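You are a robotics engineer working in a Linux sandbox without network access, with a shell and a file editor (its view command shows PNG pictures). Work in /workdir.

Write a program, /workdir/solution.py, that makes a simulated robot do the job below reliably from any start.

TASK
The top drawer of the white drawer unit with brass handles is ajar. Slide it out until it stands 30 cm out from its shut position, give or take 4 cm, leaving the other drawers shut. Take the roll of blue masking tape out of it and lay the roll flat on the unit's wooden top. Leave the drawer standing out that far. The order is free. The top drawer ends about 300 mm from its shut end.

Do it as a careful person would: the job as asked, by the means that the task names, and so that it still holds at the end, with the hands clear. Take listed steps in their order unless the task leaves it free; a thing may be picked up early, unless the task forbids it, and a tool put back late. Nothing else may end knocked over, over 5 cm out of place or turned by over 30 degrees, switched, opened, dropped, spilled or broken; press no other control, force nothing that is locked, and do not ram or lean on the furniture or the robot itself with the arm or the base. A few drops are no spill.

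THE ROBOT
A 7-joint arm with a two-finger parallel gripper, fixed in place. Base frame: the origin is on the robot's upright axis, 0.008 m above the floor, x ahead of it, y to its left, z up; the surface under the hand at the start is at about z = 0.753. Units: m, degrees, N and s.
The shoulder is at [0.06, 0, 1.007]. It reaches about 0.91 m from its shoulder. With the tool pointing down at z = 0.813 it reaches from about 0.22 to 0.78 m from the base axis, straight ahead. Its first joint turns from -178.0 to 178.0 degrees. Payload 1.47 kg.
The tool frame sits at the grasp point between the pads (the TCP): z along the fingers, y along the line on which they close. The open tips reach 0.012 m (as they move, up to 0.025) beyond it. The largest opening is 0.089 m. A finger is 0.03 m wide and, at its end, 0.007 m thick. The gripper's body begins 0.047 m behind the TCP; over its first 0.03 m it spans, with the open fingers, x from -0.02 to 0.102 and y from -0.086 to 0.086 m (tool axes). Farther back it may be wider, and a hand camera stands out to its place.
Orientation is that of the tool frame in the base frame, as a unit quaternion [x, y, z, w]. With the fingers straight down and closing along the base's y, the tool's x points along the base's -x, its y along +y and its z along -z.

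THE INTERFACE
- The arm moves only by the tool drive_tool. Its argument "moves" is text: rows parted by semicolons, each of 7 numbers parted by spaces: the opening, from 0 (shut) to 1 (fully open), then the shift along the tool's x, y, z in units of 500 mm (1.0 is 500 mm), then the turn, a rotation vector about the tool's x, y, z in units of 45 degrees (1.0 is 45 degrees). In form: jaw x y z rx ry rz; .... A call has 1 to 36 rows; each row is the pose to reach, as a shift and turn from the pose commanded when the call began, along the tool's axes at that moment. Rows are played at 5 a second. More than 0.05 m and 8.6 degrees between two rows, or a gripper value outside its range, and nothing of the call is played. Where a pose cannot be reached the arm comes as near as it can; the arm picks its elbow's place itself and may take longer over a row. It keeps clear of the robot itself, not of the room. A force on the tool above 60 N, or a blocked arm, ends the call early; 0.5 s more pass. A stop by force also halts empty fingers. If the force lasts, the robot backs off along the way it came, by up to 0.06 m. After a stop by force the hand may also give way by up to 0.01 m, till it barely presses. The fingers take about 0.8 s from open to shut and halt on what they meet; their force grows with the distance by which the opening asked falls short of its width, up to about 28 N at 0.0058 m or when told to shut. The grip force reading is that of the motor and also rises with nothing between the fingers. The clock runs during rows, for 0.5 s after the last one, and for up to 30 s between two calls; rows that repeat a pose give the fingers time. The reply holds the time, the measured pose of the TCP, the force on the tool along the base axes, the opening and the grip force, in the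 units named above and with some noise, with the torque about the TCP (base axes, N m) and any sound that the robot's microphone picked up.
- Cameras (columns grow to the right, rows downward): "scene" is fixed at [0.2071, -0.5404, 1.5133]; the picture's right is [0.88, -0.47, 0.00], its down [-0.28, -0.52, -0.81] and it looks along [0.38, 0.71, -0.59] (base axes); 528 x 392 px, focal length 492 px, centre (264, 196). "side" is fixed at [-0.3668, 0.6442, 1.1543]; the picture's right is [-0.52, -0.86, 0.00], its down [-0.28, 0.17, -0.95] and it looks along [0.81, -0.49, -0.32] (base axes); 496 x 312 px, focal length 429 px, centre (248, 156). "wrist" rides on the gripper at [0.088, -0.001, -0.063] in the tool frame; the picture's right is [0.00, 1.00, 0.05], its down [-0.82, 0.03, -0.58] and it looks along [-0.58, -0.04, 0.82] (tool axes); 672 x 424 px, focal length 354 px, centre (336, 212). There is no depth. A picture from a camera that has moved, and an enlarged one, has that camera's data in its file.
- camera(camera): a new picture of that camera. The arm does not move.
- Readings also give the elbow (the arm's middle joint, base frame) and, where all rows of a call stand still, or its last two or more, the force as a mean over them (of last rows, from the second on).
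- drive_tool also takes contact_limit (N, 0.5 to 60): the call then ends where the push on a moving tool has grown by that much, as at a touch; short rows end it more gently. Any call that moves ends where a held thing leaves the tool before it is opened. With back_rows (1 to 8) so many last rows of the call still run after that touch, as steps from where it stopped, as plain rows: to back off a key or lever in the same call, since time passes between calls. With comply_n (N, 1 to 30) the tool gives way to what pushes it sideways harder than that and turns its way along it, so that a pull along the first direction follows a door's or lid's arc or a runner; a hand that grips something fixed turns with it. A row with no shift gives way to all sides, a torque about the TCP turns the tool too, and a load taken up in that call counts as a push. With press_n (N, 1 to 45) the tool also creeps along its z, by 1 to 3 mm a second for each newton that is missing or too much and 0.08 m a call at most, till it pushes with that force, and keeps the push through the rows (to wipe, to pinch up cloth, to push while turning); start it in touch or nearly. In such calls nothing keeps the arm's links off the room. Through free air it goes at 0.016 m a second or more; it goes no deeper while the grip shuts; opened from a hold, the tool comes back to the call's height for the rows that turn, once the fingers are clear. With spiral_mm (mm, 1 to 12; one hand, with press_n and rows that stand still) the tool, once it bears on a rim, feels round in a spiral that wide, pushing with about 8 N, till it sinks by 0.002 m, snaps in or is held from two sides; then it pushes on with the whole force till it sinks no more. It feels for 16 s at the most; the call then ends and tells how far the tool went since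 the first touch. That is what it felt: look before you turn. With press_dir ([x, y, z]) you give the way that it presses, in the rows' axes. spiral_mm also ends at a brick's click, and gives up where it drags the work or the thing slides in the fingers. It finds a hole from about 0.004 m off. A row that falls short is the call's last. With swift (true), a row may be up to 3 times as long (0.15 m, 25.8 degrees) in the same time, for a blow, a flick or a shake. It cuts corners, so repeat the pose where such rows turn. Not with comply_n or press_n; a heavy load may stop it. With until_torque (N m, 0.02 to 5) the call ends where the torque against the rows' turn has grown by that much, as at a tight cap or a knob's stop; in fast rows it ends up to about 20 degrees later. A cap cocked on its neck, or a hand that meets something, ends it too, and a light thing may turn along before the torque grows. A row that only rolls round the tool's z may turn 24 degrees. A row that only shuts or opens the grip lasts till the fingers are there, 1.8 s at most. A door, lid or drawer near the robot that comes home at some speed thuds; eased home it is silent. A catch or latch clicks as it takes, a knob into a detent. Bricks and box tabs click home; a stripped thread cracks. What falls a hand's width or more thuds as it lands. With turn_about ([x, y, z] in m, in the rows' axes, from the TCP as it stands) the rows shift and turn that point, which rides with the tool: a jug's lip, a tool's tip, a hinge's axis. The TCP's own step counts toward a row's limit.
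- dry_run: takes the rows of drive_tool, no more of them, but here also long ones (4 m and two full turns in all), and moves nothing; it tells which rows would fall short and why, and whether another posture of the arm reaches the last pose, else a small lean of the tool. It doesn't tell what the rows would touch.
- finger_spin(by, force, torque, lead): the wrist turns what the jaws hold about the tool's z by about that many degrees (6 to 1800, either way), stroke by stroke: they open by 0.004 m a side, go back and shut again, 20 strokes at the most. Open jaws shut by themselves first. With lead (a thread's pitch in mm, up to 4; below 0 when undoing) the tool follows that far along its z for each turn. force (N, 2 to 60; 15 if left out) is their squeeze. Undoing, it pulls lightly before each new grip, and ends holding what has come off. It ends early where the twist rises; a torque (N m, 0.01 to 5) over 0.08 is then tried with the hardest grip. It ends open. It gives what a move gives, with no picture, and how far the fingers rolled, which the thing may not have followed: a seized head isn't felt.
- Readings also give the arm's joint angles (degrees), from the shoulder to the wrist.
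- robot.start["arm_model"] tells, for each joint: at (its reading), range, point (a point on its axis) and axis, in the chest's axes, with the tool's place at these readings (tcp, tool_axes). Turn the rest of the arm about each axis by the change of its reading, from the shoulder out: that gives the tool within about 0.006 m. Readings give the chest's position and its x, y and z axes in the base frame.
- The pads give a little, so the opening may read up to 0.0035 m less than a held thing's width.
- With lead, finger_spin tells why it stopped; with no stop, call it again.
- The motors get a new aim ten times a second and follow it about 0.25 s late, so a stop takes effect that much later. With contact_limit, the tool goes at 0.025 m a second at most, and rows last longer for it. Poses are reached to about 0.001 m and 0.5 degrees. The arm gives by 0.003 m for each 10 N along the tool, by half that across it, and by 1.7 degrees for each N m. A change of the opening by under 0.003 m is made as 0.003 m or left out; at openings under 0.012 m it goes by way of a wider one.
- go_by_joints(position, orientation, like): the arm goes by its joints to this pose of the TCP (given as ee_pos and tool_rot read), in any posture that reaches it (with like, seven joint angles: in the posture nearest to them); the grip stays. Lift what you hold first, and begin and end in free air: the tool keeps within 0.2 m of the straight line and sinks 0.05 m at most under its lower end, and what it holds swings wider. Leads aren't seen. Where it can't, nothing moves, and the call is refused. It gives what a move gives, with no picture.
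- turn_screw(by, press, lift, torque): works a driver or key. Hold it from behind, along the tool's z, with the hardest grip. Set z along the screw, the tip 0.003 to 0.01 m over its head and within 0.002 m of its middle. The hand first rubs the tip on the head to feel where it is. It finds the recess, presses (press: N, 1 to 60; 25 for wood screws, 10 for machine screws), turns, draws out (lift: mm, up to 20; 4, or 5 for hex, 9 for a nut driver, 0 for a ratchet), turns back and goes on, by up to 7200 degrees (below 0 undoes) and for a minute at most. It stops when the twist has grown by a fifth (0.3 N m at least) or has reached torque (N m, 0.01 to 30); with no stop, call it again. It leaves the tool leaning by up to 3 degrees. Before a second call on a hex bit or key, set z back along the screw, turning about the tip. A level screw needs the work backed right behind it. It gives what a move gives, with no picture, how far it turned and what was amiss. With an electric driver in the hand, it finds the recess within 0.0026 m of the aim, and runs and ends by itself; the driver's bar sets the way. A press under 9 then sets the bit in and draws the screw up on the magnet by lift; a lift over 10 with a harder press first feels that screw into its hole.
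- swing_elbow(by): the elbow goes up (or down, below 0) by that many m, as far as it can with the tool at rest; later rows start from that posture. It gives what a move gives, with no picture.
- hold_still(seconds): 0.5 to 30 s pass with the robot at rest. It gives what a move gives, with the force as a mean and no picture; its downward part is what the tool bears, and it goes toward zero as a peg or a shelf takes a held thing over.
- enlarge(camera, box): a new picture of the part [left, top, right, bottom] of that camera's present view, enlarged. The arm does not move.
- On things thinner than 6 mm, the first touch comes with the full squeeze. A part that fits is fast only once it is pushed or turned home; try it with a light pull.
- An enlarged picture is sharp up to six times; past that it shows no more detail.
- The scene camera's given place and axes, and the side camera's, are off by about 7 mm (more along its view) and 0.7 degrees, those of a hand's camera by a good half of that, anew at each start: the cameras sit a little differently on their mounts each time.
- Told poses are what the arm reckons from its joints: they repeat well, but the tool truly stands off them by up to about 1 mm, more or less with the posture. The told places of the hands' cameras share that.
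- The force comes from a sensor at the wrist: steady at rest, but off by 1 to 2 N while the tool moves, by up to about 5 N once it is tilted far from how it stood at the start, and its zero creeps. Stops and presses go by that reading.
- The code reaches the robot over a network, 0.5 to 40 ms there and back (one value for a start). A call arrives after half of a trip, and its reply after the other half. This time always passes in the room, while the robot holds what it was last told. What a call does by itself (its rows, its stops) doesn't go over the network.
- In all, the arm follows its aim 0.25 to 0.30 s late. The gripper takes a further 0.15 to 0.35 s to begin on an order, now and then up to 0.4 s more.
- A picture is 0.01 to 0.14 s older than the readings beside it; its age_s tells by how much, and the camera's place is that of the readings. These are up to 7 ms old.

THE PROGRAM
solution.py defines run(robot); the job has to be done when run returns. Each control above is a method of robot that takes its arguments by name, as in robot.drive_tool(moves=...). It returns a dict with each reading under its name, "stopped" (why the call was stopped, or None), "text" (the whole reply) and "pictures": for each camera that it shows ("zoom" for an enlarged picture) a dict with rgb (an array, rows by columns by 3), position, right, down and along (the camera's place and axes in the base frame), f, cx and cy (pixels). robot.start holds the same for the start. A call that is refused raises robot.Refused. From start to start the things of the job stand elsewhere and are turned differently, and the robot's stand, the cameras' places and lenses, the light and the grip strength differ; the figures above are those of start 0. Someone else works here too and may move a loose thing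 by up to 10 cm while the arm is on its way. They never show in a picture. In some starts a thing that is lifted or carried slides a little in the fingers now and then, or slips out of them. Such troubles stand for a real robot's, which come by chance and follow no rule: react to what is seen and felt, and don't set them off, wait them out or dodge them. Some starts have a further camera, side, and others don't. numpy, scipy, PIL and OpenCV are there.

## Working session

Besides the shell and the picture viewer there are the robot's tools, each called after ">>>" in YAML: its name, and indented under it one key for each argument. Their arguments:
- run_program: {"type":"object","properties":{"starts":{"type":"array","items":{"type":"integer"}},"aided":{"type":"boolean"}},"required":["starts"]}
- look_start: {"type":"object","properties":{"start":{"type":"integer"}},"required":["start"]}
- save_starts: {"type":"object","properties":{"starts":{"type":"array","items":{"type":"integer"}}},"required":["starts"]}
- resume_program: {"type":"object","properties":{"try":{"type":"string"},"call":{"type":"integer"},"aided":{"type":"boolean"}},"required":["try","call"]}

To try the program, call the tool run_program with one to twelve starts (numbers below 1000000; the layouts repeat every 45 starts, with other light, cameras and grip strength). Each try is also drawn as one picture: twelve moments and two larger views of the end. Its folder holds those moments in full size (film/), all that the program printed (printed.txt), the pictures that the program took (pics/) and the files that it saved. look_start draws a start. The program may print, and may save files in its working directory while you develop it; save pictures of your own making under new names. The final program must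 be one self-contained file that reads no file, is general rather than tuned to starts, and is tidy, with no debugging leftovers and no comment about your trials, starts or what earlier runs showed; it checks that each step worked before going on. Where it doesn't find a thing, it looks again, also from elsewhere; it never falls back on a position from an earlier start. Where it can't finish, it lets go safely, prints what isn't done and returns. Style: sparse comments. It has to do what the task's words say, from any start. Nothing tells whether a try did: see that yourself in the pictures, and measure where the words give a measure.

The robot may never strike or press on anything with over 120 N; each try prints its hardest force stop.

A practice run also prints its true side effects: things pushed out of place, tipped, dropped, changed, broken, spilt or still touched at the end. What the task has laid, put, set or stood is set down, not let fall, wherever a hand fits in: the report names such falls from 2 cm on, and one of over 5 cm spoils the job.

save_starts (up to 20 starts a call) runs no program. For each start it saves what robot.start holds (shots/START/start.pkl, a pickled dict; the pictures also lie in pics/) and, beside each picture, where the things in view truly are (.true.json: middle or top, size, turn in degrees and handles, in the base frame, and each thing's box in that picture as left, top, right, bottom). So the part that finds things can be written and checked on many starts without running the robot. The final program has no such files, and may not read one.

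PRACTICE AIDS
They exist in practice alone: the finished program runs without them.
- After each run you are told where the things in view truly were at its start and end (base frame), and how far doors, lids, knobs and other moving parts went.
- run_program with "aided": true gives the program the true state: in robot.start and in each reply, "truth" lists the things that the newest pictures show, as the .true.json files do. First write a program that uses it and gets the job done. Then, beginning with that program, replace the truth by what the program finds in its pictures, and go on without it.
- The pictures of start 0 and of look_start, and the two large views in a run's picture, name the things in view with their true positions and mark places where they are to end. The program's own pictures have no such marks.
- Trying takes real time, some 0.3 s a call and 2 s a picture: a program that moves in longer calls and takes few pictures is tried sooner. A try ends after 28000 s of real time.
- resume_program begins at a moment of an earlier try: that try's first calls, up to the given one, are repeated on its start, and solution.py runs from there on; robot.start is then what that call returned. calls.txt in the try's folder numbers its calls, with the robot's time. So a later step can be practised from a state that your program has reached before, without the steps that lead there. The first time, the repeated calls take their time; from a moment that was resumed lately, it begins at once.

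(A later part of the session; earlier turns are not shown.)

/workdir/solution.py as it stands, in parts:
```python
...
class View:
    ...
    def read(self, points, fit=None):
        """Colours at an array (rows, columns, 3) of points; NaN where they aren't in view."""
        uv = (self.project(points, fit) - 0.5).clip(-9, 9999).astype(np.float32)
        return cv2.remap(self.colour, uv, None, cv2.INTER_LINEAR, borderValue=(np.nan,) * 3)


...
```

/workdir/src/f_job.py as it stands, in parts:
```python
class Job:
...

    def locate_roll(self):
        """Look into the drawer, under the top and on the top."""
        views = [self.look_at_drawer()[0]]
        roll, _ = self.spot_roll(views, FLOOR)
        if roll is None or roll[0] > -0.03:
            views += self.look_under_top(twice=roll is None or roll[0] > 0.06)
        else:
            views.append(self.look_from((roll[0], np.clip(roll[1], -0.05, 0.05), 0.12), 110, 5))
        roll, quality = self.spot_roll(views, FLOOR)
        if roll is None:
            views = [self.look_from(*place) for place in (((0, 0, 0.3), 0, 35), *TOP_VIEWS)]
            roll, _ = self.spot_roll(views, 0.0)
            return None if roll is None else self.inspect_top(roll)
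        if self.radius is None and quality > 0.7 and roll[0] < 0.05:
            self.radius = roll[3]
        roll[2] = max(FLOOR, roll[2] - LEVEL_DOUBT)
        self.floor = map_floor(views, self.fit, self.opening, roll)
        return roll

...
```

>>> run_program:
  starts: [670,715,760,805,850,895]

```text
start 670: the program ran to its end; ended at 308 s after 146 calls; force stops 0; side effects: none; picture: runs/050_start670/film.png
truly, at the start (base frame, m): top drawer middle [0.64, -0.221, 0.683], slid to 0.06 (shut 0.0, open 0.475); top of the drawer unit top [0.737, -0.311, 0.777], turned -133.0 degrees
truly, at the end (base frame, m): top drawer middle [0.469, -0.061, 0.683], slid to 0.2937 (shut 0.0, open 0.475); masking tape middle [0.63, -0.431, 0.788], turned 171.0 degrees; top of the drawer unit top [0.737, -0.311, 0.777], turned -133.0 degrees; clothes peg's jaw middle [0.4, -0.143, 0.681], turned to -0.0 degrees (shut 0.0, open 14.0); weighing cup middle [0.702, -0.1, 0.802], turned -133.0 degrees; clothes peg middle [0.405, -0.138, 0.674], turned -128.0 degrees; clothes peg's jaw middle [0.422, -0.163, 0.681], turned to -0.0 degrees (shut 0.0, open 14.0); kitchen scale middle [0.583, -0.255, 0.786], turned -94.0 degrees; clothes peg middle [0.427, -0.158, 0.674], turned -137.0 degrees; clothes peg's jaw middle [0.445, -0.184, 0.681], turned to -0.0 degrees (shut 0.0, open 14.0); kitchen scale tare button middle [0.493, -0.304, 0.796], slid to -0.0 (shut 0.0, open 0.002); clothes peg middle [0.448, -0.179, 0.674], turned -125.0 degrees; pencil middle [0.627, -0.003, 0.675], turned -43.0 degrees; ruler middle [0.639, -0.053, 0.672], turned -40.0 degrees
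truly, parts that move: top drawer slides from 0 (shut) to 475 (open) mm: 60 at the start, 58.9 to 297.1 on the way, 293.7 at the end; kitchen scale tare button slides from 0 (shut) to 2 (open) mm: -0 at the start, -0 to -0 on the way, -0 at the end; dial turns from 0 (shut) to 355 (open) degrees: 0 at the start, 0 to 0 on the way, 0 at the end; curing box lid turns from 0 (shut) to 105 (open) degrees: -0 at the start, -0 to -0 on the way, -0 at the end; turntable platter turns from 0 (shut) to 360 (open) degrees: 0 at the start, 0 to 0 on the way, 0 at the end; third drawer slides from 0 (shut) to 475 (open) mm: -0 at the start, -0 to -0 on the way, -0 at the end; clothes peg's jaw turns from 0 (shut) to 14 (open) degrees: -0 at the start, -0 to -0 on the way, -0 at the end; clothes peg's jaw turns from 0 (shut) to 14 (open) degrees: -0 at the start, -0 to -0 on the way, -0 at the end
Done: the roll lies on the top and the drawer stands 29 cm out.

start 715: the program ran to its end; ended at 337 s after 156 calls; force stops 0; side effects: none; picture: runs/050_start715/film.png
truly, at the start (base frame, m): top drawer middle [0.64, -0.221, 0.683], slid to 0.06 (shut 0.0, open 0.475); top of the drawer unit top [0.737, -0.311, 0.777], turned -133.0 degrees; weighing cup middle [0.702, -0.1, 0.802], turned -133.0 degrees; kitchen scale middle [0.583, -0.255, 0.786], turned -94.0 degrees; kitchen scale tare button middle [0.493, -0.304, 0.796], slid to -0.0 (shut 0.0, open 0.002)
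truly, at the end (base frame, m): top drawer middle [0.468, -0.06, 0.683], slid to 0.2949 (shut 0.0, open 0.475); masking tape middle [0.63, -0.427, 0.788], turned -23.0 degrees; top of the drawer unit top [0.737, -0.311, 0.777], turned -133.0 degrees; clothes peg's jaw middle [0.4, -0.142, 0.681], turned to -0.0 degrees (shut 0.0, open 14.0); weighing cup middle [0.702, -0.1, 0.802], turned -133.0 degrees; clothes peg middle [0.404, -0.137, 0.674], turned -128.0 degrees; clothes peg's jaw middle [0.421, -0.162, 0.681], turned to -0.0 degrees (shut 0.0, open 14.0); kitchen scale middle [0.583, -0.255, 0.786], turned -94.0 degrees; clothes peg's jaw middle [0.444, -0.183, 0.681], turned to -0.0 degrees (shut 0.0, open 14.0); kitchen scale tare button middle [0.493, -0.304, 0.796], slid to -0.0 (shut 0.0, open 0.002); clothes peg middle [0.448, -0.178, 0.674], turned -125.0 degrees; pencil middle [0.625, -0.002, 0.675], turned -43.0 degrees; ruler middle [0.636, -0.058, 0.672], turned -41.0 degrees
truly, parts that move: top drawer slides from 0 (shut) to 475 (open) mm: 60 at the start, 60 to 297.1 on the way, 294.9 at the end; kitchen scale tare button slides from 0 (shut) to 2 (open) mm: -0 at the start, -0 to -0 on the way, -0 at the end; dial turns from 0 (shut) to 355 (open) degrees: 0 at the start, 0 to 0 on the way, 0 at the end; curing box lid turns from 0 (shut) to 105 (open) degrees: -0 at the start, -0 to -0 on the way, -0 at the end; turntable platter turns from 0 (shut) to 360 (open) degrees: 0 at the start, 0 to 0 on the way, 0 at the end; clothes peg's jaw turns from 0 (shut) to 14 (open) degrees: -0 at the start, -0 to -0 on the way, -0 at the end; clothes peg's jaw turns from 0 (shut) to 14 (open) degrees: -0 at the start, -0 to -0 on the way, -0 at the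 end; clothes peg's jaw turns from 0 (shut) to 14 (open) degrees: -0 at the start, -0 to -0 on the way, -0 at the end
Done: the roll lies on the top and the drawer stands 30 cm out.

start 760: the program ran to its end; ended at 359 s after 157 calls; force stops 0; side effects: none; picture: runs/050_start760/film.png
truly, at the start (base frame, m): top drawer middle [0.64, -0.221, 0.683], slid to 0.06 (shut 0.0, open 0.475); top of the drawer unit top [0.737, -0.311, 0.777], turned -133.0 degrees; weighing cup middle [0.702, -0.1, 0.802], turned -133.0 degrees
truly, at the end (base frame, m): top drawer middle [0.468, -0.06, 0.683], slid to 0.2957 (shut 0.0, open 0.475); masking tape middle [0.625, -0.436, 0.788], turned 177.0 degrees; top of the drawer unit top [0.737, -0.311, 0.777], turned -133.0 degrees; clothes peg's jaw middle [0.399, -0.142, 0.681], turned to -0.0 degrees (shut 0.0, open 14.0); weighing cup middle [0.702, -0.1, 0.802], turned -133.0 degrees; clothes peg middle [0.403, -0.136, 0.674], turned -128.0 degrees; clothes peg's jaw middle [0.42, -0.161, 0.681], turned to -0.0 degrees (shut 0.0, open 14.0); kitchen scale middle [0.583, -0.255, 0.786], turned -94.0 degrees; clothes peg's jaw middle [0.443, -0.183, 0.681], turned to -0.0 degrees (shut 0.0, open 14.0); clothes peg middle [0.447, -0.177, 0.674], turned -125.0 degrees; pencil middle [0.625, -0.001, 0.675], turned -43.0 degrees; ruler middle [0.638, -0.056, 0.672], turned -41.0 degrees
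truly, parts that move: top drawer slides from 0 (shut) to 475 (open) mm: 60 at the start, 58.8 to 297.1 on the way, 295.7 at the end; kitchen scale tare button slides from 0 (shut) to 2 (open) mm: -0 at the start, -0 to -0 on the way, -0 at the end; dial turns from 0 (shut) to 355 (open) degrees: 0 at the start, 0 to 0 on the way, 0 at the end; curing box lid turns from 0 (shut) to 105 (open) degrees: -0 at the start, -0 to -0 on the way, -0 at the end; turntable platter turns from 0 (shut) to 360 (open) degrees: 0 at the start, 0 to 0 on the way, 0 at the end; third drawer slides from 0 (shut) to 475 (open) mm: -0 at the start, -0 to -0 on the way, -0 at the end; clothes peg's jaw turns from 0 (shut) to 14 (open) degrees: -0 at the start, -0 to -0 on the way, -0 at the end; clothes peg's jaw turns from 0 (shut) to 14 (open) degrees: -0 at the start, -0 to -0 on the way, -0 at the end
The roll wasn't gripped where it had been seen; looking again.
Done: the roll lies on the top and the drawer stands 30 cm out.

start 805: the program ran to its end; ended at 470 s after 206 calls; force stops 0; side effects: none; picture: runs/050_start805/film.png
truly, at the start (base frame, m): top drawer middle [0.64, -0.221, 0.683], slid to 0.06 (shut 0.0, open 0.475); top of the drawer unit top [0.737, -0.311, 0.777], turned -133.0 degrees
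truly, at the end (base frame, m): top drawer middle [0.47, -0.062, 0.683], slid to 0.293 (shut 0.0, open 0.475); masking tape middle [0.632, -0.426, 0.788], turned -100.0 degrees; top of the drawer unit top [0.737, -0.311, 0.777], turned -133.0 degrees; clothes peg's jaw middle [0.401, -0.143, 0.681], turned to -0.0 degrees (shut 0.0, open 14.0); weighing cup middle [0.702, -0.1, 0.802], turned -133.0 degrees; clothes peg middle [0.405, -0.138, 0.674], turned -128.0 degrees; clothes peg's jaw middle [0.422, -0.163, 0.681], turned to -0.0 degrees (shut 0.0, open 14.0); clothes peg middle [0.427, -0.159, 0.674], turned -137.0 degrees; kitchen scale middle [0.583, -0.255, 0.786], turned -94.0 degrees; clothes peg's jaw middle [0.444, -0.184, 0.681], turned to -0.0 degrees (shut 0.0, open 14.0); kitchen scale tare button middle [0.493, -0.304, 0.796], slid to -0.0 (shut 0.0, open 0.002); clothes peg middle [0.448, -0.179, 0.674], turned -127.0 degrees; pencil middle [0.626, -0.003, 0.675], turned -43.0 degrees; ruler middle [0.636, -0.056, 0.672], turned -41.0 degrees
truly, parts that move: top drawer slides from 0 (shut) to 475 (open) mm: 60 at the start, 59.9 to 297.1 on the way, 293 at the end; kitchen scale tare button slides from 0 (shut) to 2 (open) mm: -0 at the start, -0 to -0 on the way, -0 at the end; dial turns from 0 (shut) to 355 (open) degrees: 0 at the start, 0 to 0 on the way, 0 at the end; curing box lid turns from 0 (shut) to 105 (open) degrees: -0 at the start, -0 to -0 on the way, -0 at the end; turntable platter turns from 0 (shut) to 360 (open) degrees: 0 at the start, 0 to 0 on the way, 0 at the end; second drawer slides from 0 (shut) to 475 (open) mm: 0 at the start, 0 to 0 on the way, 0 at the end; third drawer slides from 0 (shut) to 475 (open) mm: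 -0 at the start, -0 to -0 on the way, -0 at the end; clothes peg's jaw turns from 0 (shut) to 14 (open) degrees: -0 at the start, -0 to -0 on the way, -0 at the end
Done: the roll lies on the top and the drawer stands 30 cm out.

start 850: the program ran to its end; ended at 427 s after 182 calls; force stops 0; side effects: none; picture: runs/050_start850/film.png
truly, at the start (base frame, m): top drawer middle [0.64, -0.221, 0.683], slid to 0.06 (shut 0.0, open 0.475); top of the drawer unit top [0.737, -0.311, 0.777], turned -133.0 degrees; kitchen scale tare button middle [0.493, -0.304, 0.796], slid to -0.0 (shut 0.0, open 0.002); kitchen scale middle [0.583, -0.255, 0.786], turned -94.0 degrees; weighing cup middle [0.702, -0.1, 0.802], turned -133.0 degrees; turntable switch middle [0.276, -0.449, 0.778], turned to -7.0 degrees (shut -7.0, open 7.0); turntable platter middle [0.355, -0.523, 0.794], turned to 0.0 degrees (shut 0.0, open 360.0); display turntable middle [0.352, -0.52, 0.774], turned -133.0 degrees; teaspoon middle [0.728, -0.447, 0.784], turned -127.0 degrees; model grit tub lid middle [0.819, -0.251, 0.831], turned -148.0 degrees; model grit tub middle [0.821, -0.254, 0.804], turned -148.0 degrees
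truly, at the end (base frame, m): top drawer middle [0.467, -0.059, 0.683], slid to 0.2964 (shut 0.0, open 0.475); masking tape middle [0.623, -0.426, 0.788], turned -112.0 degrees; top of the drawer unit top [0.737, -0.311, 0.777], turned -133.0 degrees; clothes peg's jaw middle [0.399, -0.141, 0.681], turned to -0.0 degrees (shut 0.0, open 14.0); weighing cup middle [0.702, -0.1, 0.802], turned -133.0 degrees; clothes peg middle [0.403, -0.136, 0.674], turned -128.0 degrees; clothes peg's jaw middle [0.42, -0.161, 0.681], turned to -0.0 degrees (shut 0.0, open 14.0); clothes peg middle [0.425, -0.156, 0.674], turned -137.0 degrees; kitchen scale middle [0.583, -0.255, 0.786], turned -94.0 degrees; clothes peg's jaw middle [0.443, -0.182, 0.681], turned to -0.0 degrees (shut 0.0, open 14.0); kitchen scale tare button middle [0.493, -0.304, 0.796], slid to -0.0 (shut 0.0, open 0.002); clothes peg middle [0.446, -0.177, 0.674], turned -125.0 degrees; pencil middle [0.624, -0.001, 0.675], turned -43.0 degrees; ruler middle [0.638, -0.057, 0.672], turned -41.0 degrees
truly, parts that move: top drawer slides from 0 (shut) to 475 (open) mm: 60 at the start, 59.5 to 297.1 on the way, 296.4 at the end; kitchen scale tare button slides from 0 (shut) to 2 (open) mm: -0 at the start, -0 to -0 on the way, -0 at the end; turntable switch turns from -7 (shut) to 7 (open) degrees: -7 at the start, -7 to -7 on the way, -7 at the end; turntable platter turns from 0 (shut) to 360 (open) degrees: 0 at the start, 0 to 0 on the way, 0 at the end; dial turns from 0 (shut) to 355 (open) degrees: 0 at the start, 0 to 0 on the way, 0 at the end; curing box lid turns from 0 (shut) to 105 (open) degrees: -0 at the start, -0 to -0 on the way, -0 at the end; third drawer slides from 0 (shut) to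 475 (open) mm: -0 at the start, -0 to -0 on the way, -0 at the end; clothes peg's jaw turns from 0 (shut) to 14 (open) degrees: -0 at the start, -0 to -0 on the way, -0 at the end
Done: the roll lies on the top and the drawer stands 29 cm out.

start 895: the program ran to its end; ended at 277 s after 129 calls; force stops 0; side effects: none; picture: runs/050_start895/film.png
truly, at the start (base frame, m): top drawer middle [0.64, -0.221, 0.683], slid to 0.06 (shut 0.0, open 0.475); top of the drawer unit top [0.737, -0.311, 0.777], turned -133.0 degrees; weighing cup middle [0.702, -0.1, 0.802], turned -133.0 degrees; kitchen scale middle [0.583, -0.255, 0.786], turned -94.0 degrees; kitchen scale tare button middle [0.493, -0.304, 0.796], slid to -0.0 (shut 0.0, open 0.002)
truly, at the end (base frame, m): top drawer middle [0.467, -0.059, 0.683], slid to 0.2967 (shut 0.0, open 0.475); masking tape middle [0.633, -0.427, 0.788], turned -106.0 degrees; top of the drawer unit top [0.737, -0.311, 0.777], turned -133.0 degrees; clothes peg's jaw middle [0.398, -0.141, 0.681], turned to -0.0 degrees (shut 0.0, open 14.0); weighing cup middle [0.702, -0.1, 0.802], turned -133.0 degrees; clothes peg middle [0.402, -0.136, 0.674], turned -128.0 degrees; clothes peg's jaw middle [0.419, -0.161, 0.681], turned to -0.0 degrees (shut 0.0, open 14.0); clothes peg middle [0.424, -0.156, 0.674], turned -137.0 degrees; kitchen scale middle [0.583, -0.255, 0.786], turned -94.0 degrees; clothes peg's jaw middle [0.442, -0.182, 0.681], turned to -0.0 degrees (shut 0.0, open 14.0); kitchen scale tare button middle [0.493, -0.304, 0.796], slid to -0.0 (shut 0.0, open 0.002); clothes peg middle [0.446, -0.177, 0.674], turned -125.0 degrees; pencil middle [0.624, -0.001, 0.675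], turned -43.0 degrees; ruler middle [0.636, -0.054, 0.672], turned -40.0 degrees
truly, parts that move: top drawer slides from 0 (shut) to 475 (open) mm: 60 at the start, 58.4 to 297.2 on the way, 296.7 at the end; kitchen scale tare button slides from 0 (shut) to 2 (open) mm: -0 at the start, -0 to -0 on the way, -0 at the end; dial turns from 0 (shut) to 355 (open) degrees: 0 at the start, 0 to 0 on the way, 0 at the end; curing box lid turns from 0 (shut) to 105 (open) degrees: -0 at the start, -0 to -0 on the way, -0 at the end; turntable platter turns from 0 (shut) to 360 (open) degrees: 0 at the start, 0 to 0 on the way, 0 at the end; second drawer slides from 0 (shut) to 475 (open) mm: 0 at the start, 0 to 0 on the way, 0 at the end; clothes peg's jaw turns from 0 (shut) to 14 (open) degrees: -0 at the start, -0 to -0 on the way, -0 at the end; clothes peg's jaw turns from 0 (shut) to 14 (open) degrees: -0 at the start, -0 to -0 on the way, -0 at the end
Done: the roll lies on the top and the drawer stands 30 cm out.
```

```bash
cd /workdir && cat src/*.py > good_050_final.py; for s in 670 715 760 805 850 895; do echo == $s; grep -E '^(locate|dragplan \(|slide_ruler|pick F|lay F)|left the' runs/050_start$s/log.txt | sed 's/array//g;s/locate_roll//;s/None//' | cut -c1-90; done; python -m pyflakes good_050_final.py 2>&1 | head; grep -n -i -E "truth|pickle|open\(|trace|debug|start [0-9]" good_050_final.py
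```

```text
== 670
 [ 0.153 -0.111 -0.105  0.054] opening 0.298 
 [ 0.15  -0.111 -0.105  0.053] opening 0.297 
slide_ruler  opening 0.297 
 [ 0.075 -0.124 -0.105  0.052] opening 0.291 
dragplan ((-10, 70), ([ 0.037, -0.124, -0.082]), ([ 0.017, -0.034, -0.082]))
 [ 0.056 -0.035 -0.105  0.052] opening 0.291 
dragplan ((-10, 79), ([ 0.017, -0.035, -0.082]), ([-0.083,  0.025, -0.082]))
 [-0.04   0.025 -0.105  0.054] opening 0.291 
== 715
 [ 0.161 -0.113 -0.105  0.055] opening 0.295 
slide_ruler  opening 0.295 
 [ 0.122 -0.127 -0.105  0.054] opening 0.295 
slide_ruler  opening 0.295 
 [ 0.079 -0.128 -0.105  0.052] opening 0.295 
dragplan ((-10, 70), ([ 0.04 , -0.128, -0.082]), ([ 0.02 , -0.038, -0.082]))
 [ 0.06  -0.036 -0.105  0.053] opening 0.295 
dragplan ((-10, 79), ([ 0.021, -0.036, -0.082]), ([-0.079,  0.024, -0.082]))
 [-0.037  0.026 -0.105  0.054] opening 0.295 
== 760
 [ 0.155 -0.111 -0.105  0.054] opening 0.297 
slide_ruler  opening 0.297 
 [ 0.076 -0.124 -0.105  0.052] opening 0.297 
dragplan ((-10, 70), ([ 0.037, -0.124, -0.082]), ([ 0.017, -0.034, -0.082]))
 [ 0.058 -0.033 -0.105  0.053] opening 0.297 
dragplan ((-10, 79), ([ 0.018, -0.033, -0.082]), ([-0.082,  0.027, -0.082]))
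 [-0.04   0.027 -0.105  0.054] opening 0.297 
pick False opening 0.297 
 [ 0.039  0.026 -0.105  0.053] opening 0.297 
dragplan ((-10, 79), ([-0.001,  0.026, -0.081]), ([-0.081,  0.026, -0.081]))
 [-0.04   0.026 -0.105  0.054] opening 0.297 
== 805
 [ 0.159 -0.114 -0.105  0.054] opening 0.295 
slide_ruler  opening 0.295 
 [ 0.096 -0.129 -0.105  0.053] opening 0.282 
 [ 0.084 -0.13  -0.105  0.053] opening 0.296 
dragplan ((-5, 70), ([ 0.044, -0.13 , -0.082]), ([ 0.024, -0.04 , -0.082]))
 [ 0.061 -0.037 -0.105  0.052] opening 0.296 
dragplan ((-10, 79), ([ 0.021, -0.037, -0.082]), ([-0.079,  0.023, -0.082]))
 [ 0.117 -0.081 -0.105  0.054] opening 0.296 
slide_ruler  opening 0.296 
 [ 0.054 -0.128 -0.105  0.053] opening 0.296 
dragplan ((-10, 79), ([ 0.015, -0.128, -0.082]), ([ 0.015, -0.038, -0.082]))
 [ 0.051 -0.036 -0.105  0.053] opening 0.296 
dragplan ((-10, 79), ([ 0.011, -0.036, -0.082]), ([-0.069,  0.024, -0.082]))
 [-0.028  0.025 -0.105  0.054] opening 0.296 
== 850
 [ 0.162 -0.115 -0.105  0.055] opening 0.294 
slide_ruler  opening 0.294 
 [ 0.099 -0.129 -0.105  0.054] opening 0.294 
dragplan ((-5, 72), ([ 0.05 , -0.129, -0.081]), ([ 0.01 , -0.039, -0.081]))
 [ 0.056 -0.036 -0.105  0.053] opening 0.294 
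dragplan ((-10, 79), ([ 0.016, -0.036, -0.082]), ([-0.064,  0.024, -0.082]))
 [ 0.134 -0.092 -0.105  0.053] opening 0.294 
slide_ruler  opening 0.294 
 [ 0.067 -0.129 -0.105  0.053] opening 0.294 
dragplan ((-10, 79), ([ 0.026, -0.129, -0.082]), ([ 0.026, -0.039, -0.082]))
 [ 0.064 -0.037 -0.105  0.053] opening 0.294 
dragplan ((-10, 79), ([ 0.024, -0.037, -0.082]), ([-0.076,  0.023, -0.082]))
 [-0.034  0.023 -0.105  0.054] opening 0.294 
== 895
 [ 0.156 -0.108 -0.105  0.054] opening 0.298 
slide_ruler  opening 0.298 
 [ 0.08  -0.124 -0.105  0.052] opening 0.298 
dragplan ((-5, 70), ([ 0.041, -0.124, -0.082]), ([ 0.021, -0.034, -0.082]))
 [ 0.06  -0.034 -0.105  0.052] opening 0.298 
dragplan ((-10, 79), ([ 0.021, -0.034, -0.082]), ([-0.079,  0.026, -0.082]))
 [-0.037  0.025 -0.105  0.053] opening 0.298 
python3.13: No module named pyflakes
```

```bash
cd /workdir && cat src/*.py > solution.py && python - <<'E'
import ast,re
s=open('solution.py').read(); t=ast.parse(s)
names={n.name for n in ast.walk(t) if isinstance(n,(ast.FunctionDef,ast.ClassDef))}|{n.id for n in ast.walk(t) if isinstance(n,ast.Name)}
print('used once:',[n for n in names if len(re.findall(r'\b'+n+r'\b',s))==1 and n not in dir(__builtins__)])
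E
awk 'length>120' solution.py; wc -l solution.py
```

```text
used once: []
1156 solution.py
```

>>> run_program:
  starts: [1001,1006,1011,1016,1021,1026,1030,1036,1041,1049]

```text
start 1001: the program ran to its end; ended at 164 s after 95 calls; force stops 0; side effects: none; picture: runs/051_start1001/film.png
truly, at the start (base frame, m): top drawer middle [0.704, 0.241, 0.681], slid to 0.06 (shut 0.0, open 0.475); top of the drawer unit top [0.836, 0.229, 0.775], turned -95.0 degrees; turntable switch middle [0.558, -0.163, 0.776], turned to -7.0 degrees (shut -7.0, open 7.0); turntable platter middle [0.665, -0.172, 0.792], turned to 0.0 degrees (shut 0.0, open 360.0); display turntable middle [0.661, -0.172, 0.772], turned -95.0 degrees; kitchen scale tare button middle [0.699, 0.061, 0.794], slid to -0.0 (shut 0.0, open 0.002); kitchen scale middle [0.721, 0.161, 0.784], turned -45.0 degrees; clothes peg's jaw middle [0.602, 0.143, 0.68], turned to -0.0 degrees (shut 0.0, open 14.0); clothes peg middle [0.602, 0.149, 0.672], turned -90.0 degrees; left turret hatch middle [0.686, -0.384, 0.825], turned to -0.0 degrees (shut 0.0, open 110.0)
truly, at the end (base frame, m): top drawer middle [0.463, 0.262, 0.681], slid to 0.3014 (shut 0.0, open 0.475); masking tape middle [0.878, 0.06, 0.788], turned 93.0 degrees; top of the drawer unit top [0.836, 0.229, 0.775], turned -95.0 degrees; weighing cup middle [0.667, 0.321, 0.8], turned -124.0 degrees; clothes peg's jaw middle [0.391, 0.161, 0.68], turned to -0.0 degrees (shut 0.0, open 14.0); clothes peg's jaw middle [0.362, 0.164, 0.68], turned to -0.0 degrees (shut 0.0, open 14.0); clothes peg's jaw middle [0.422, 0.158, 0.68], turned to -0.0 degrees (shut 0.0, open 14.0); clothes peg middle [0.392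, 0.168, 0.672], turned -99.0 degrees; clothes peg middle [0.362, 0.17, 0.672], turned -90.0 degrees; clothes peg middle [0.422, 0.165, 0.672], turned -87.0 degrees; pencil middle [0.453, 0.413, 0.673], turned -5.0 degrees; ruler middle [0.538, 0.333, 0.671], turned 24.0 degrees; kitchen scale middle [0.721, 0.161, 0.784], turned -45.0 degrees
truly, parts that move: top drawer slides from 0 (shut) to 475 (open) mm: 60 at the start, 59.9 to 375.1 on the way, 301.4 at the end; turntable switch turns from -7 (shut) to 7 (open) degrees: -7 at the start, -7 to -7 on the way, -7 at the end; turntable platter turns from 0 (shut) to 360 (open) degrees: 0 at the start, 0 to 0 on the way, 0 at the end; kitchen scale tare button slides from 0 (shut) to 2 (open) mm: -0 at the start, -0 to -0 on the way, -0 at the end; clothes peg's jaw turns from 0 (shut) to 14 (open) degrees: -0 at the start, -0 to -0 on the way, -0 at the end; left turret hatch turns from 0 (shut) to 110 (open) degrees: -0 at the start, -0 to -0 on the way, -0 at the end; dial turns from 0 (shut) to 355 (open) degrees: 0 at the start, 0 to 0 on the way, 0 at the end; curing box lid turns from 0 (shut) to 105 (open) degrees: -0 at the start, -0 to -0 on the way, -0 at the end
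Done: the roll lies on the top and the drawer stands 30 cm out.

start 1006: the program ran to its end; ended at 151 s after 86 calls; force stops 0; side effects: none; picture: runs/051_start1006/film.png
truly, at the start (base frame, m): top drawer middle [0.714, 0.217, 0.689], slid to 0.06 (shut 0.0, open 0.475); top of the drawer unit top [0.846, 0.207, 0.782], turned -94.0 degrees; weighing cup middle [0.686, 0.349, 0.808], turned -94.0 degrees; kitchen scale tare button middle [0.667, 0.14, 0.802], slid to -0.0 (shut 0.0, open 0.002); model grit tub lid middle [0.804, 0.364, 0.837], turned -144.0 degrees; kitchen scale middle [0.762, 0.104, 0.791], turned -143.0 degrees; model grit tub middle [0.806, 0.362, 0.81], turned -144.0 degrees
truly, at the end (base frame, m): top drawer middle [0.475, 0.235, 0.689], slid to 0.2997 (shut 0.0, open 0.475); masking tape middle [0.622, 0.244, 0.796], turned 44.0 degrees; top of the drawer unit top [0.846, 0.207, 0.782], turned -94.0 degrees; clothes peg's jaw middle [0.467, 0.129, 0.687], turned to -0.0 degrees (shut 0.0, open 14.0); kitchen scale tare button middle [0.667, 0.14, 0.802], slid to -0.0 (shut 0.0, open 0.002); clothes peg's jaw middle [0.496, 0.127, 0.687], turned to -0.0 degrees (shut 0.0, open 14.0); weighing cup middle [0.686, 0.349, 0.808], turned -94.0 degrees; clothes peg middle [0.467, 0.135, 0.68], turned -89.0 degrees; clothes peg middle [0.497, 0.133, 0.68], turned -98.0 degrees; clothes peg's jaw middle [0.527, 0.124, 0.687], turned to -0.0 degrees (shut 0.0, open 14.0); clothes peg middle [0.527, 0.131, 0.68], turned -86.0 degrees; pencil middle [0.573, 0.381, 0.681], turned -9.0 degrees; ruler middle [0.605, 0.304, 0.678], turned -15.0 degrees; kitchen scale middle [0.762, 0.104, 0.791], turned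 -143.0 degrees; model grit tub lid middle [0.804, 0.364, 0.837], turned -144.0 degrees
truly, parts that move: top drawer slides from 0 (shut) to 475 (open) mm: 60 at the start, 60 to 376.6 on the way, 299.7 at the end; kitchen scale tare button slides from 0 (shut) to 2 (open) mm: -0 at the start, -0 to -0 on the way, -0 at the end; dial turns from 0 (shut) to 355 (open) degrees: 0 at the start, 0 to 0 on the way, 0 at the end; curing box lid turns from 0 (shut) to 105 (open) degrees: -0 at the start, -0 to -0 on the way, -0 at the end; turntable platter turns from 0 (shut) to 360 (open) degrees: 0 at the start, 0 to 0 on the way, 0 at the end; third drawer slides from 0 (shut) to 475 (open) mm: 0 at the start, 0 to 0 on the way, 0 at the end; clothes peg's jaw turns from 0 (shut) to 14 (open) degrees: -0 at the start, -0 to -0 on the way, -0 at the end; clothes peg's jaw turns from 0 (shut) to 14 (open) degrees: -0 at the start, -0 to -0 on the way, -0 at the end
Done: the roll lies on the top and the drawer stands 30 cm out.

start 1011: the program ran to its end; ended at 146 s after 82 calls; force stops 0; side effects: none; picture: runs/051_start1011/film.png
truly, at the start (base frame, m): top drawer middle [0.684, 0.28, 0.694], slid to 0.06 (shut 0.0, open 0.475); top of the drawer unit top [0.816, 0.288, 0.788], turned -86.0 degrees
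truly, at the end (base frame, m): top drawer middle [0.442, 0.265, 0.694], slid to 0.3025 (shut 0.0, open 0.475); masking tape middle [0.843, 0.373, 0.801], turned 109.0 degrees; top of the drawer unit top [0.816, 0.288, 0.788], turned -86.0 degrees; kitchen scale tare button middle [0.605, 0.159, 0.807], slid to -0.0 (shut 0.0, open 0.002); weighing cup middle [0.598, 0.427, 0.813], turned -41.0 degrees; clothes peg's jaw middle [0.391, 0.155, 0.692], turned to -0.0 degrees (shut 0.0, open 14.0); clothes peg's jaw middle [0.362, 0.153, 0.692], turned to -0.0 degrees (shut 0.0, open 14.0); clothes peg's jaw middle [0.422, 0.157, 0.692], turned to -0.0 degrees (shut 0.0, open 14.0); ruler middle [0.478, 0.321, 0.684], turned 19.0 degrees; clothes peg middle [0.391, 0.161, 0.685], turned -90.0 degrees; clothes peg middle [0.361, 0.159, 0.685], turned -81.0 degrees; clothes peg middle [0.421, 0.163, 0.685], turned -78.0 degrees; pencil middle [0.415, 0.413, 0.686], turned 4.0 degrees; kitchen scale middle [0.688, 0.22, 0.797], turned -86.0 degrees; model grit tub lid middle [0.749, 0.464, 0.842], turned -102.0 degrees
truly, parts that move: top drawer slides from 0 (shut) to 475 (open) mm: 60 at the start, 59.9 to 347.6 on the way, 302.5 at the end; kitchen scale tare button slides from 0 (shut) to 2 (open) mm: -0 at the start, -0 to -0 on the way, -0 at the end; dial turns from 0 (shut) to 355 (open) degrees: 0 at the start, 0 to 0 on the way, 0 at the end; curing box lid turns from 0 (shut) to 105 (open) degrees: -0 at the start, -0 to -0 on the way, -0 at the end; turntable platter turns from 0 (shut) to 360 (open) degrees: 0 at the start, 0 to 0 on the way, 0 at the end; second drawer slides from 0 (shut) to 475 (open) mm: 0 at the start, 0 to 0 on the way, 0 at the end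; clothes peg's jaw turns from 0 (shut) to 14 (open) degrees: -0 at the start, -0 to -0 on the way, -0 at the end; clothes peg's jaw turns from 0 (shut) to 14 (open) degrees: -0 at the start, -0 to -0 on the way, -0 at the end
Done: the roll lies on the top and the drawer stands 30 cm out.

start 1016: the program ran to its end; ended at 288 s after 143 calls; force stops 0; side effects: none; picture: runs/051_start1016/film.png
truly, at the start (base frame, m): top drawer middle [0.645, -0.289, 0.689], slid to 0.06 (shut 0.0, open 0.475); top of the drawer unit top [0.743, -0.379, 0.783], turned -132.0 degrees; kitchen scale tare button middle [0.495, -0.352, 0.802], slid to -0.0 (shut 0.0, open 0.002); kitchen scale middle [0.591, -0.315, 0.792], turned -102.0 degrees; turntable switch middle [0.283, -0.522, 0.784], turned to -7.0 degrees (shut -7.0, open 7.0); turntable platter middle [0.363, -0.594, 0.8], turned to 0.0 degrees (shut 0.0, open 360.0); display turntable middle [0.36, -0.592, 0.78], turned -132.0 degrees
truly, at the end (base frame, m): top drawer middle [0.466, -0.127, 0.689], slid to 0.3016 (shut 0.0, open 0.475); masking tape middle [0.793, -0.371, 0.796], turned -163.0 degrees; top of the drawer unit top [0.743, -0.379, 0.783], turned -132.0 degrees; clothes peg's jaw middle [0.403, -0.212, 0.687], turned to -0.0 degrees (shut 0.0, open 14.0); kitchen scale tare button middle [0.495, -0.352, 0.802], slid to -0.0 (shut 0.0, open 0.002); clothes peg middle [0.407, -0.208, 0.68], turned -127.0 degrees; clothes peg's jaw middle [0.425, -0.232, 0.687], turned to -0.0 degrees (shut 0.0, open 14.0); kitchen scale middle [0.591, -0.315, 0.792], turned -102.0 degrees; clothes peg middle [0.429, -0.228, 0.68], turned -136.0 degrees; clothes peg's jaw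 middle [0.448, -0.253, 0.687], turned to -0.0 degrees (shut 0.0, open 14.0); pencil middle [0.613, -0.058, 0.681], turned -47.0 degrees; clothes peg middle [0.451, -0.248, 0.68], turned -124.0 degrees; weighing cup middle [0.754, -0.15, 0.808], turned -79.0 degrees; ruler middle [0.652, -0.147, 0.679], turned -42.0 degrees
truly, parts that move: top drawer slides from 0 (shut) to 475 (open) mm: 60 at the start, 59.8 to 316.1 on the way, 301.6 at the end; kitchen scale tare button slides from 0 (shut) to 2 (open) mm: -0 at the start, -0 to -0 on the way, -0 at the end; turntable switch turns from -7 (shut) to 7 (open) degrees: -7 at the start, -7 to -7 on the way, -7 at the end; turntable platter turns from 0 (shut) to 360 (open) degrees: 0 at the start, 0 to 0 on the way, 0 at the end; dial turns from 0 (shut) to 355 (open) degrees: 0 at the start, 0 to 0 on the way, 0 at the end; curing box lid turns from 0 (shut) to 105 (open) degrees: -0 at the start, -0 to -0 on the way, -0 at the end; second drawer slides from 0 (shut) to 475 (open) mm: 0 at the start, 0 to 0 on the way, 0 at the end; third drawer slides from 0 (shut) to 475 (open) mm: 0 at the start, 0 to 0 on the way, 0 at the end
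The roll wasn't gripped where it had been seen; looking again.
The roll didn't arrive in the fingers; looking again.
Done: the roll lies on the top and the drawer stands 30 cm out.

start 1021: the program ran to its end; ended at 98 s after 57 calls; force stops 0; side effects: none; picture: runs/051_start1021/film.png
truly, at the start (base frame, m): top drawer middle [0.676, 0.332, 0.678], slid to 0.06 (shut 0.0, open 0.475); masking tape middle [0.572, 0.301, 0.68], turned -85.0 degrees; top of the drawer unit top [0.808, 0.343, 0.772], turned -85.0 degrees; kitchen scale tare button middle [0.545, 0.282, 0.791], slid to -0.0 (shut 0.0, open 0.002); weighing cup middle [0.566, 0.475, 0.797], turned -90.0 degrees
truly, at the end (base frame, m): top drawer middle [0.438, 0.313, 0.678], slid to 0.2991 (shut 0.0, open 0.475); masking tape middle [0.699, 0.46, 0.785], turned -133.0 degrees; top of the drawer unit top [0.808, 0.343, 0.772], turned -85.0 degrees; kitchen scale tare button middle [0.545, 0.282, 0.791], slid to -0.0 (shut 0.0, open 0.002); weighing cup middle [0.566, 0.475, 0.797], turned -90.0 degrees; pencil middle [0.354, 0.422, 0.67], turned -4.0 degrees; ruler middle [0.443, 0.394, 0.668], turned 5.0 degrees; kitchen scale middle [0.646, 0.273, 0.781], turned -128.0 degrees; clothes peg's jaw middle [0.381, 0.172, 0.676], turned to -0.0 degrees (shut 0.0, open 14.0); clothes peg's jaw middle [0.35, 0.17, 0.676], turned to -0.0 degrees (shut 0.0, open 14.0); clothes peg's jaw middle [0.321, 0.167, 0.676], turned to -0.0 degrees (shut 0.0, open 14.0); clothes peg middle [0.38, 0.178, 0.669], turned -77.0 degrees; clothes peg middle [0.35, 0.176, 0.669], turned -89.0 degrees; clothes peg middle [0.32, 0.174, 0.669], turned -80.0 degrees
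truly, parts that move: top drawer slides from 0 (shut) to 475 (open) mm: 60 at the start, 57.7 to 299.1 on the way, 299.1 at the end; kitchen scale tare button slides from 0 (shut) to 2 (open) mm: -0 at the start, -0 to -0 on the way, -0 at the end; dial turns from 0 (shut) to 355 (open) degrees: 0 at the start, 0 to 0 on the way, 0 at the end; curing box lid turns from 0 (shut) to 105 (open) degrees: -0 at the start, -0 to -0 on the way, -0 at the end; clothes peg's jaw turns from 0 (shut) to 14 (open) degrees: -0 at the start, -0 to -0 on the way, -0 at the end; clothes peg's jaw turns from 0 (shut) to 14 (open) degrees: -0 at the start, -0 to -0 on the way, -0 at the end; clothes peg's jaw turns from 0 (shut) to 14 (open) degrees: -0 at the start, -0 to -0 on the way, -0 at the end; clothes peg's jaw turns from 0 (shut) to 14 (open) degrees: -0 at the start, -0 to -0 on the way, -0 at the end
Done: the roll lies on the top and the drawer stands 30 cm out.

start 1026: the program ran to its end; ended at 131 s after 78 calls; force stops 0; side effects: none; picture: runs/051_start1026/film.png
truly, at the start (base frame, m): top drawer middle [0.659, 0.234, 0.679], slid to 0.06 (shut 0.0, open 0.475); top of the drawer unit top [0.792, 0.225, 0.773], turned -94.0 degrees; kitchen scale tare button middle [0.581, 0.157, 0.792], slid to -0.0 (shut 0.0, open 0.002); weighing cup middle [0.675, 0.391, 0.798], turned -134.0 degrees; kitchen scale middle [0.682, 0.14, 0.782], turned -132.0 degrees; clothes peg's jaw middle [0.522, 0.092, 0.676], turned to -0.0 degrees (shut 0.0, open 14.0)
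truly, at the end (base frame, m): top drawer middle [0.42, 0.249, 0.679], slid to 0.3001 (shut 0.0, open 0.475); masking tape middle [0.59, 0.308, 0.785], turned 177.0 degrees; top of the drawer unit top [0.792, 0.225, 0.773], turned -94.0 degrees; kitchen scale tare button middle [0.581, 0.157, 0.792], slid to -0.0 (shut 0.0, open 0.002); ruler middle [0.447, 0.309, 0.669], turned 0.0 degrees; pencil middle [0.352, 0.391, 0.671], turned -25.0 degrees; clothes peg's jaw middle [0.343, 0.103, 0.676], turned to -0.0 degrees (shut 0.0, open 14.0); clothes peg's jaw middle [0.312, 0.105, 0.676], turned to -0.0 degrees (shut 0.0, open 14.0); clothes peg's jaw middle [0.283, 0.107, 0.676], turned to -0.0 degrees (shut 0.0, open 14.0); clothes peg middle [0.342, 0.109, 0.67], turned -86.0 degrees; clothes peg middle [0.312, 0.111, 0.67], turned -98.0 degrees; clothes peg middle [0.282, 0.113, 0.67], turned -89.0 degrees; weighing cup middle [0.675, 0.391, 0.798], turned -134.0 degrees; kitchen scale middle [0.682, 0.14, 0.782], turned -132.0 degrees
truly, parts that move: top drawer slides from 0 (shut) to 475 (open) mm: 60 at the start, 59.7 to 334.7 on the way, 300.1 at the end; kitchen scale tare button slides from 0 (shut) to 2 (open) mm: -0 at the start, -0 to -0 on the way, -0 at the end; clothes peg's jaw turns from 0 (shut) to 14 (open) degrees: -0 at the start, -0 to -0 on the way, -0 at the end; dial turns from 0 (shut) to 355 (open) degrees: 0 at the start, 0 to 0 on the way, 0 at the end; curing box lid turns from 0 (shut) to 105 (open) degrees: -0 at the start, -0 to -0 on the way, -0 at the end; turntable platter turns from 0 (shut) to 360 (open) degrees: 0 at the start, 0 to 0 on the way, 0 at the end; second drawer slides from 0 (shut) to 475 (open) mm: 0 at the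 start, 0 to 0 on the way, 0 at the end; third drawer slides from 0 (shut) to 475 (open) mm: 0 at the start, 0 to 0 on the way, 0 at the end
Done: the roll lies on the top and the drawer stands 30 cm out.

start 1030: the program ran to its end; ended at 442 s after 195 calls; force stops 0; side effects: none; picture: runs/051_start1030/film.png
truly, at the start (base frame, m): top drawer middle [0.64, -0.221, 0.683], slid to 0.06 (shut 0.0, open 0.475); top of the drawer unit top [0.737, -0.312, 0.777], turned -133.0 degrees
truly, at the end (base frame, m): top drawer middle [0.468, -0.06, 0.683], slid to 0.2959 (shut 0.0, open 0.475); masking tape middle [0.634, -0.433, 0.788], turned -176.0 degrees; top of the drawer unit top [0.737, -0.312, 0.777], turned -133.0 degrees; clothes peg's jaw middle [0.399, -0.141, 0.681], turned to -0.0 degrees (shut 0.0, open 14.0); weighing cup middle [0.702, -0.1, 0.802], turned -133.0 degrees; clothes peg middle [0.403, -0.136, 0.674], turned -128.0 degrees; clothes peg's jaw middle [0.42, -0.161, 0.681], turned to -0.0 degrees (shut 0.0, open 14.0); clothes peg middle [0.425, -0.157, 0.674], turned -137.0 degrees; kitchen scale middle [0.583, -0.255, 0.786], turned -94.0 degrees; clothes peg's jaw middle [0.443, -0.183, 0.681], turned to -0.0 degrees (shut 0.0, open 14.0); kitchen scale tare button middle [0.493, -0.304, 0.796], slid to -0.0 (shut 0.0, open 0.002); clothes peg middle [0.447, -0.177, 0.674], turned -125.0 degrees; pencil middle [0.625, -0.001, 0.675], turned -43.0 degrees; ruler middle [0.638, -0.057, 0.672], turned -40.0 degrees
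truly, parts that move: top drawer slides from 0 (shut) to 475 (open) mm: 60 at the start, 58.9 to 297.1 on the way, 295.9 at the end; kitchen scale tare button slides from 0 (shut) to 2 (open) mm: -0 at the start, -0 to -0 on the way, -0 at the end; dial turns from 0 (shut) to 355 (open) degrees: 0 at the start, 0 to 0 on the way, 0 at the end; curing box lid turns from 0 (shut) to 105 (open) degrees: -0 at the start, -0 to -0 on the way, -0 at the end; turntable platter turns from 0 (shut) to 360 (open) degrees: 0 at the start, 0 to 0 on the way, 0 at the end; second drawer slides from 0 (shut) to 475 (open) mm: 0 at the start, 0 to 0 on the way, 0 at the end; clothes peg's jaw turns from 0 (shut) to 14 (open) degrees: -0 at the start, -0 to -0 on the way, -0 at the end; clothes peg's jaw turns from 0 (shut) to 14 (open) degrees: -0 at the start, -0 to -0 on the way, -0 at the end
Done: the roll lies on the top and the drawer stands 30 cm out.

start 1036: the program ran to its end; ended at 94 s after 52 calls; force stops 0; side effects: none; picture: runs/051_start1036/film.png
truly, at the start (base frame, m): top drawer middle [0.651, 0.302, 0.689], slid to 0.06 (shut 0.0, open 0.475); masking tape middle [0.646, 0.322, 0.689], turned 83.0 degrees; top of the drawer unit top [0.784, 0.312, 0.783], turned -85.0 degrees
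truly, at the end (base frame, m): top drawer middle [0.413, 0.282, 0.689], slid to 0.2996 (shut 0.0, open 0.475); masking tape middle [0.678, 0.462, 0.795], turned 82.0 degrees; top of the drawer unit top [0.784, 0.312, 0.783], turned -85.0 degrees; weighing cup middle [0.57, 0.409, 0.808], turned -127.0 degrees; clothes peg's jaw middle [0.353, 0.171, 0.687], turned to -0.0 degrees (shut 0.0, open 14.0); clothes peg's jaw middle [0.384, 0.174, 0.687], turned to -0.0 degrees (shut 0.0, open 14.0); clothes peg's jaw middle [0.324, 0.169, 0.687], turned to -0.0 degrees (shut 0.0, open 14.0); clothes peg middle [0.383, 0.18, 0.68], turned -77.0 degrees; clothes peg middle [0.323, 0.175, 0.68], turned -80.0 degrees; pencil middle [0.395, 0.422, 0.681], turned 4.0 degrees; ruler middle [0.445, 0.395, 0.679], turned 5.0 degrees; kitchen scale tare button middle [0.568, 0.104, 0.802], slid to -0.0 (shut 0.0, open 0.002); kitchen scale middle [0.649, 0.167, 0.792], turned -85.0 degrees
truly, parts that move: top drawer slides from 0 (shut) to 475 (open) mm: 60 at the start, 58.9 to 299.6 on the way, 299.6 at the end; kitchen scale tare button slides from 0 (shut) to 2 (open) mm: -0 at the start, -0 to -0 on the way, -0 at the end; dial turns from 0 (shut) to 355 (open) degrees: 0 at the start, 0 to 0 on the way, 0 at the end; curing box lid turns from 0 (shut) to 105 (open) degrees: -0 at the start, -0 to -0 on the way, -0 at the end; turntable platter turns from 0 (shut) to 360 (open) degrees: 0 at the start, 0 to 0 on the way, 0 at the end; clothes peg's jaw turns from 0 (shut) to 14 (open) degrees: -0 at the start, -0 to -0 on the way, -0 at the end; clothes peg's jaw turns from 0 (shut) to 14 (open) degrees: -0 at the start, -0 to -0 on the way, -0 at the end; clothes peg's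 jaw turns from 0 (shut) to 14 (open) degrees: -0 at the start, -0 to -0 on the way, -0 at the end
Done: the roll lies on the top and the drawer stands 30 cm out.

start 1041: the program ran to its end; ended at 88 s after 52 calls; force stops 0; side effects: none; picture: runs/051_start1041/film.png
truly, at the start (base frame, m): top drawer middle [0.654, 0.243, 0.681], slid to 0.06 (shut 0.0, open 0.475); masking tape middle [0.537, 0.246, 0.682], turned -15.0 degrees; top of the drawer unit top [0.787, 0.234, 0.774], turned -94.0 degrees; kitchen scale tare button middle [0.544, 0.147, 0.793], slid to -0.0 (shut 0.0, open 0.002); kitchen scale middle [0.645, 0.132, 0.783], turned -131.0 degrees; turntable switch middle [0.514, -0.162, 0.775], turned to -7.0 degrees (shut -7.0, open 7.0); turntable platter middle [0.621, -0.17, 0.791], turned to 0.0 degrees (shut 0.0, open 360.0); display turntable middle [0.617, -0.17, 0.771], turned -94.0 degrees; weighing cup middle [0.623, 0.333, 0.799], turned -77.0 degrees
truly, at the end (base frame, m): top drawer middle [0.414, 0.261, 0.681], slid to 0.3009 (shut 0.0, open 0.475); masking tape middle [0.571, 0.427, 0.788], turned -100.0 degrees; top of the drawer unit top [0.787, 0.234, 0.774], turned -94.0 degrees; kitchen scale tare button middle [0.544, 0.147, 0.793], slid to -0.0 (shut 0.0, open 0.002); weighing cup middle [0.623, 0.333, 0.799], turned -77.0 degrees; clothes peg's jaw middle [0.406, 0.155, 0.679], turned to -0.0 degrees (shut 0.0, open 14.0); clothes peg's jaw middle [0.434, 0.153, 0.679], turned to -0.0 degrees (shut 0.0, open 14.0); clothes peg middle [0.406, 0.162, 0.672], turned -89.0 degrees; clothes peg middle [0.435, 0.159, 0.672], turned -98.0 degrees; clothes peg's jaw middle [0.466, 0.151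, 0.679], turned to -0.0 degrees (shut 0.0, open 14.0); clothes peg middle [0.465, 0.157, 0.672], turned -86.0 degrees; pencil middle [0.509, 0.391, 0.673], turned -23.0 degrees; ruler middle [0.56, 0.322, 0.67], turned -13.0 degrees; kitchen scale middle [0.645, 0.132, 0.783], turned -131.0 degrees; model grit tub lid middle [0.738, 0.311, 0.829], turned -118.0 degrees; model grit tub middle [0.741, 0.31, 0.802], turned -118.0 degrees
truly, parts that move: top drawer slides from 0 (shut) to 475 (open) mm: 60 at the start, 59.7 to 301 on the way, 300.9 at the end; kitchen scale tare button slides from 0 (shut) to 2 (open) mm: -0 at the start, -0 to -0 on the way, -0 at the end; turntable switch turns from -7 (shut) to 7 (open) degrees: -7 at the start, -7 to -7 on the way, -7 at the end; turntable platter turns from 0 (shut) to 360 (open) degrees: 0 at the start, 0 to 0 on the way, 0 at the end; dial turns from 0 (shut) to 355 (open) degrees: 0 at the start, 0 to 0 on the way, 0 at the end; curing box lid turns from 0 (shut) to 105 (open) degrees: -0 at the start, -0 to -0 on the way, -0 at the end; second drawer slides from 0 (shut) to 475 (open) mm: 0 at the start, 0 to 0 on the way, 0 at the end; third drawer slides from 0 (shut) to 475 (open) mm: 0 at the start, 0 to 0 on the way, 0 at the end
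Done: the roll lies on the top and the drawer stands 30 cm out.

start 1049: the program ran to its end; ended at 90 s after 52 calls; force stops 0; side effects: none; picture: runs/051_start1049/film.png
truly, at the start (base frame, m): top drawer middle [0.69, 0.287, 0.681], slid to 0.06 (shut 0.0, open 0.475); masking tape middle [0.709, 0.259, 0.682], turned 107.0 degrees; top of the drawer unit top [0.823, 0.296, 0.774], turned -86.0 degrees
truly, at the end (base frame, m): top drawer middle [0.45, 0.272, 0.681], slid to 0.3005 (shut 0.0, open 0.475); masking tape middle [0.586, 0.451, 0.787], turned 127.0 degrees; top of the drawer unit top [0.823, 0.296, 0.774], turned -86.0 degrees; clothes peg's jaw middle [0.388, 0.189, 0.678], turned to -0.0 degrees (shut 0.0, open 14.0); clothes peg's jaw middle [0.357, 0.186, 0.678], turned to -0.0 degrees (shut 0.0, open 14.0); ruler middle [0.42, 0.37, 0.67], turned -10.0 degrees; clothes peg's jaw middle [0.328, 0.185, 0.678], turned to -0.0 degrees (shut 0.0, open 14.0); clothes peg middle [0.387, 0.194, 0.671], turned -78.0 degrees; clothes peg middle [0.357, 0.192, 0.671], turned -90.0 degrees; weighing cup middle [0.648, 0.369, 0.799], turned -46.0 degrees; clothes peg middle [0.327, 0.19, 0.671], turned -81.0 degrees; pencil middle [0.381, 0.444, 0.672], turned 4.0 degrees; kitchen scale tare button middle [0.646, 0.076, 0.793], slid to -0.0 (shut 0.0, open 0.002); kitchen scale middle [0.724, 0.143, 0.783], turned -82.0 degrees; model grit tub lid middle [0.76, 0.418, 0.829], turned -82.0 degrees; model grit tub middle [0.763, 0.419, 0.802], turned -82.0 degrees
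truly, parts that move: top drawer slides from 0 (shut) to 475 (open) mm: 60 at the start, 58.9 to 300.7 on the way, 300.5 at the end; kitchen scale tare button slides from 0 (shut) to 2 (open) mm: -0 at the start, -0 to -0 on the way, -0 at the end; dial turns from 0 (shut) to 355 (open) degrees: 0 at the start, 0 to 0 on the way, 0 at the end; curing box lid turns from 0 (shut) to 105 (open) degrees: -0 at the start, -0 to -0 on the way, -0 at the end; turntable platter turns from 0 (shut) to 360 (open) degrees: 0 at the start, 0 to 0 on the way, 0 at the end; second drawer slides from 0 (shut) to 475 (open) mm: 0 at the start, 0 to 0 on the way, 0 at the end; clothes peg's jaw turns from 0 (shut) to 14 (open) degrees: -0 at the start, -0 to -0 on the way, -0 at the end; clothes peg's jaw turns from 0 (shut) to 14 (open) degrees: -0 at the start, -0 to -0 on the way, -0 at the end
Done: the roll lies on the top and the drawer stands 30 cm out.
```

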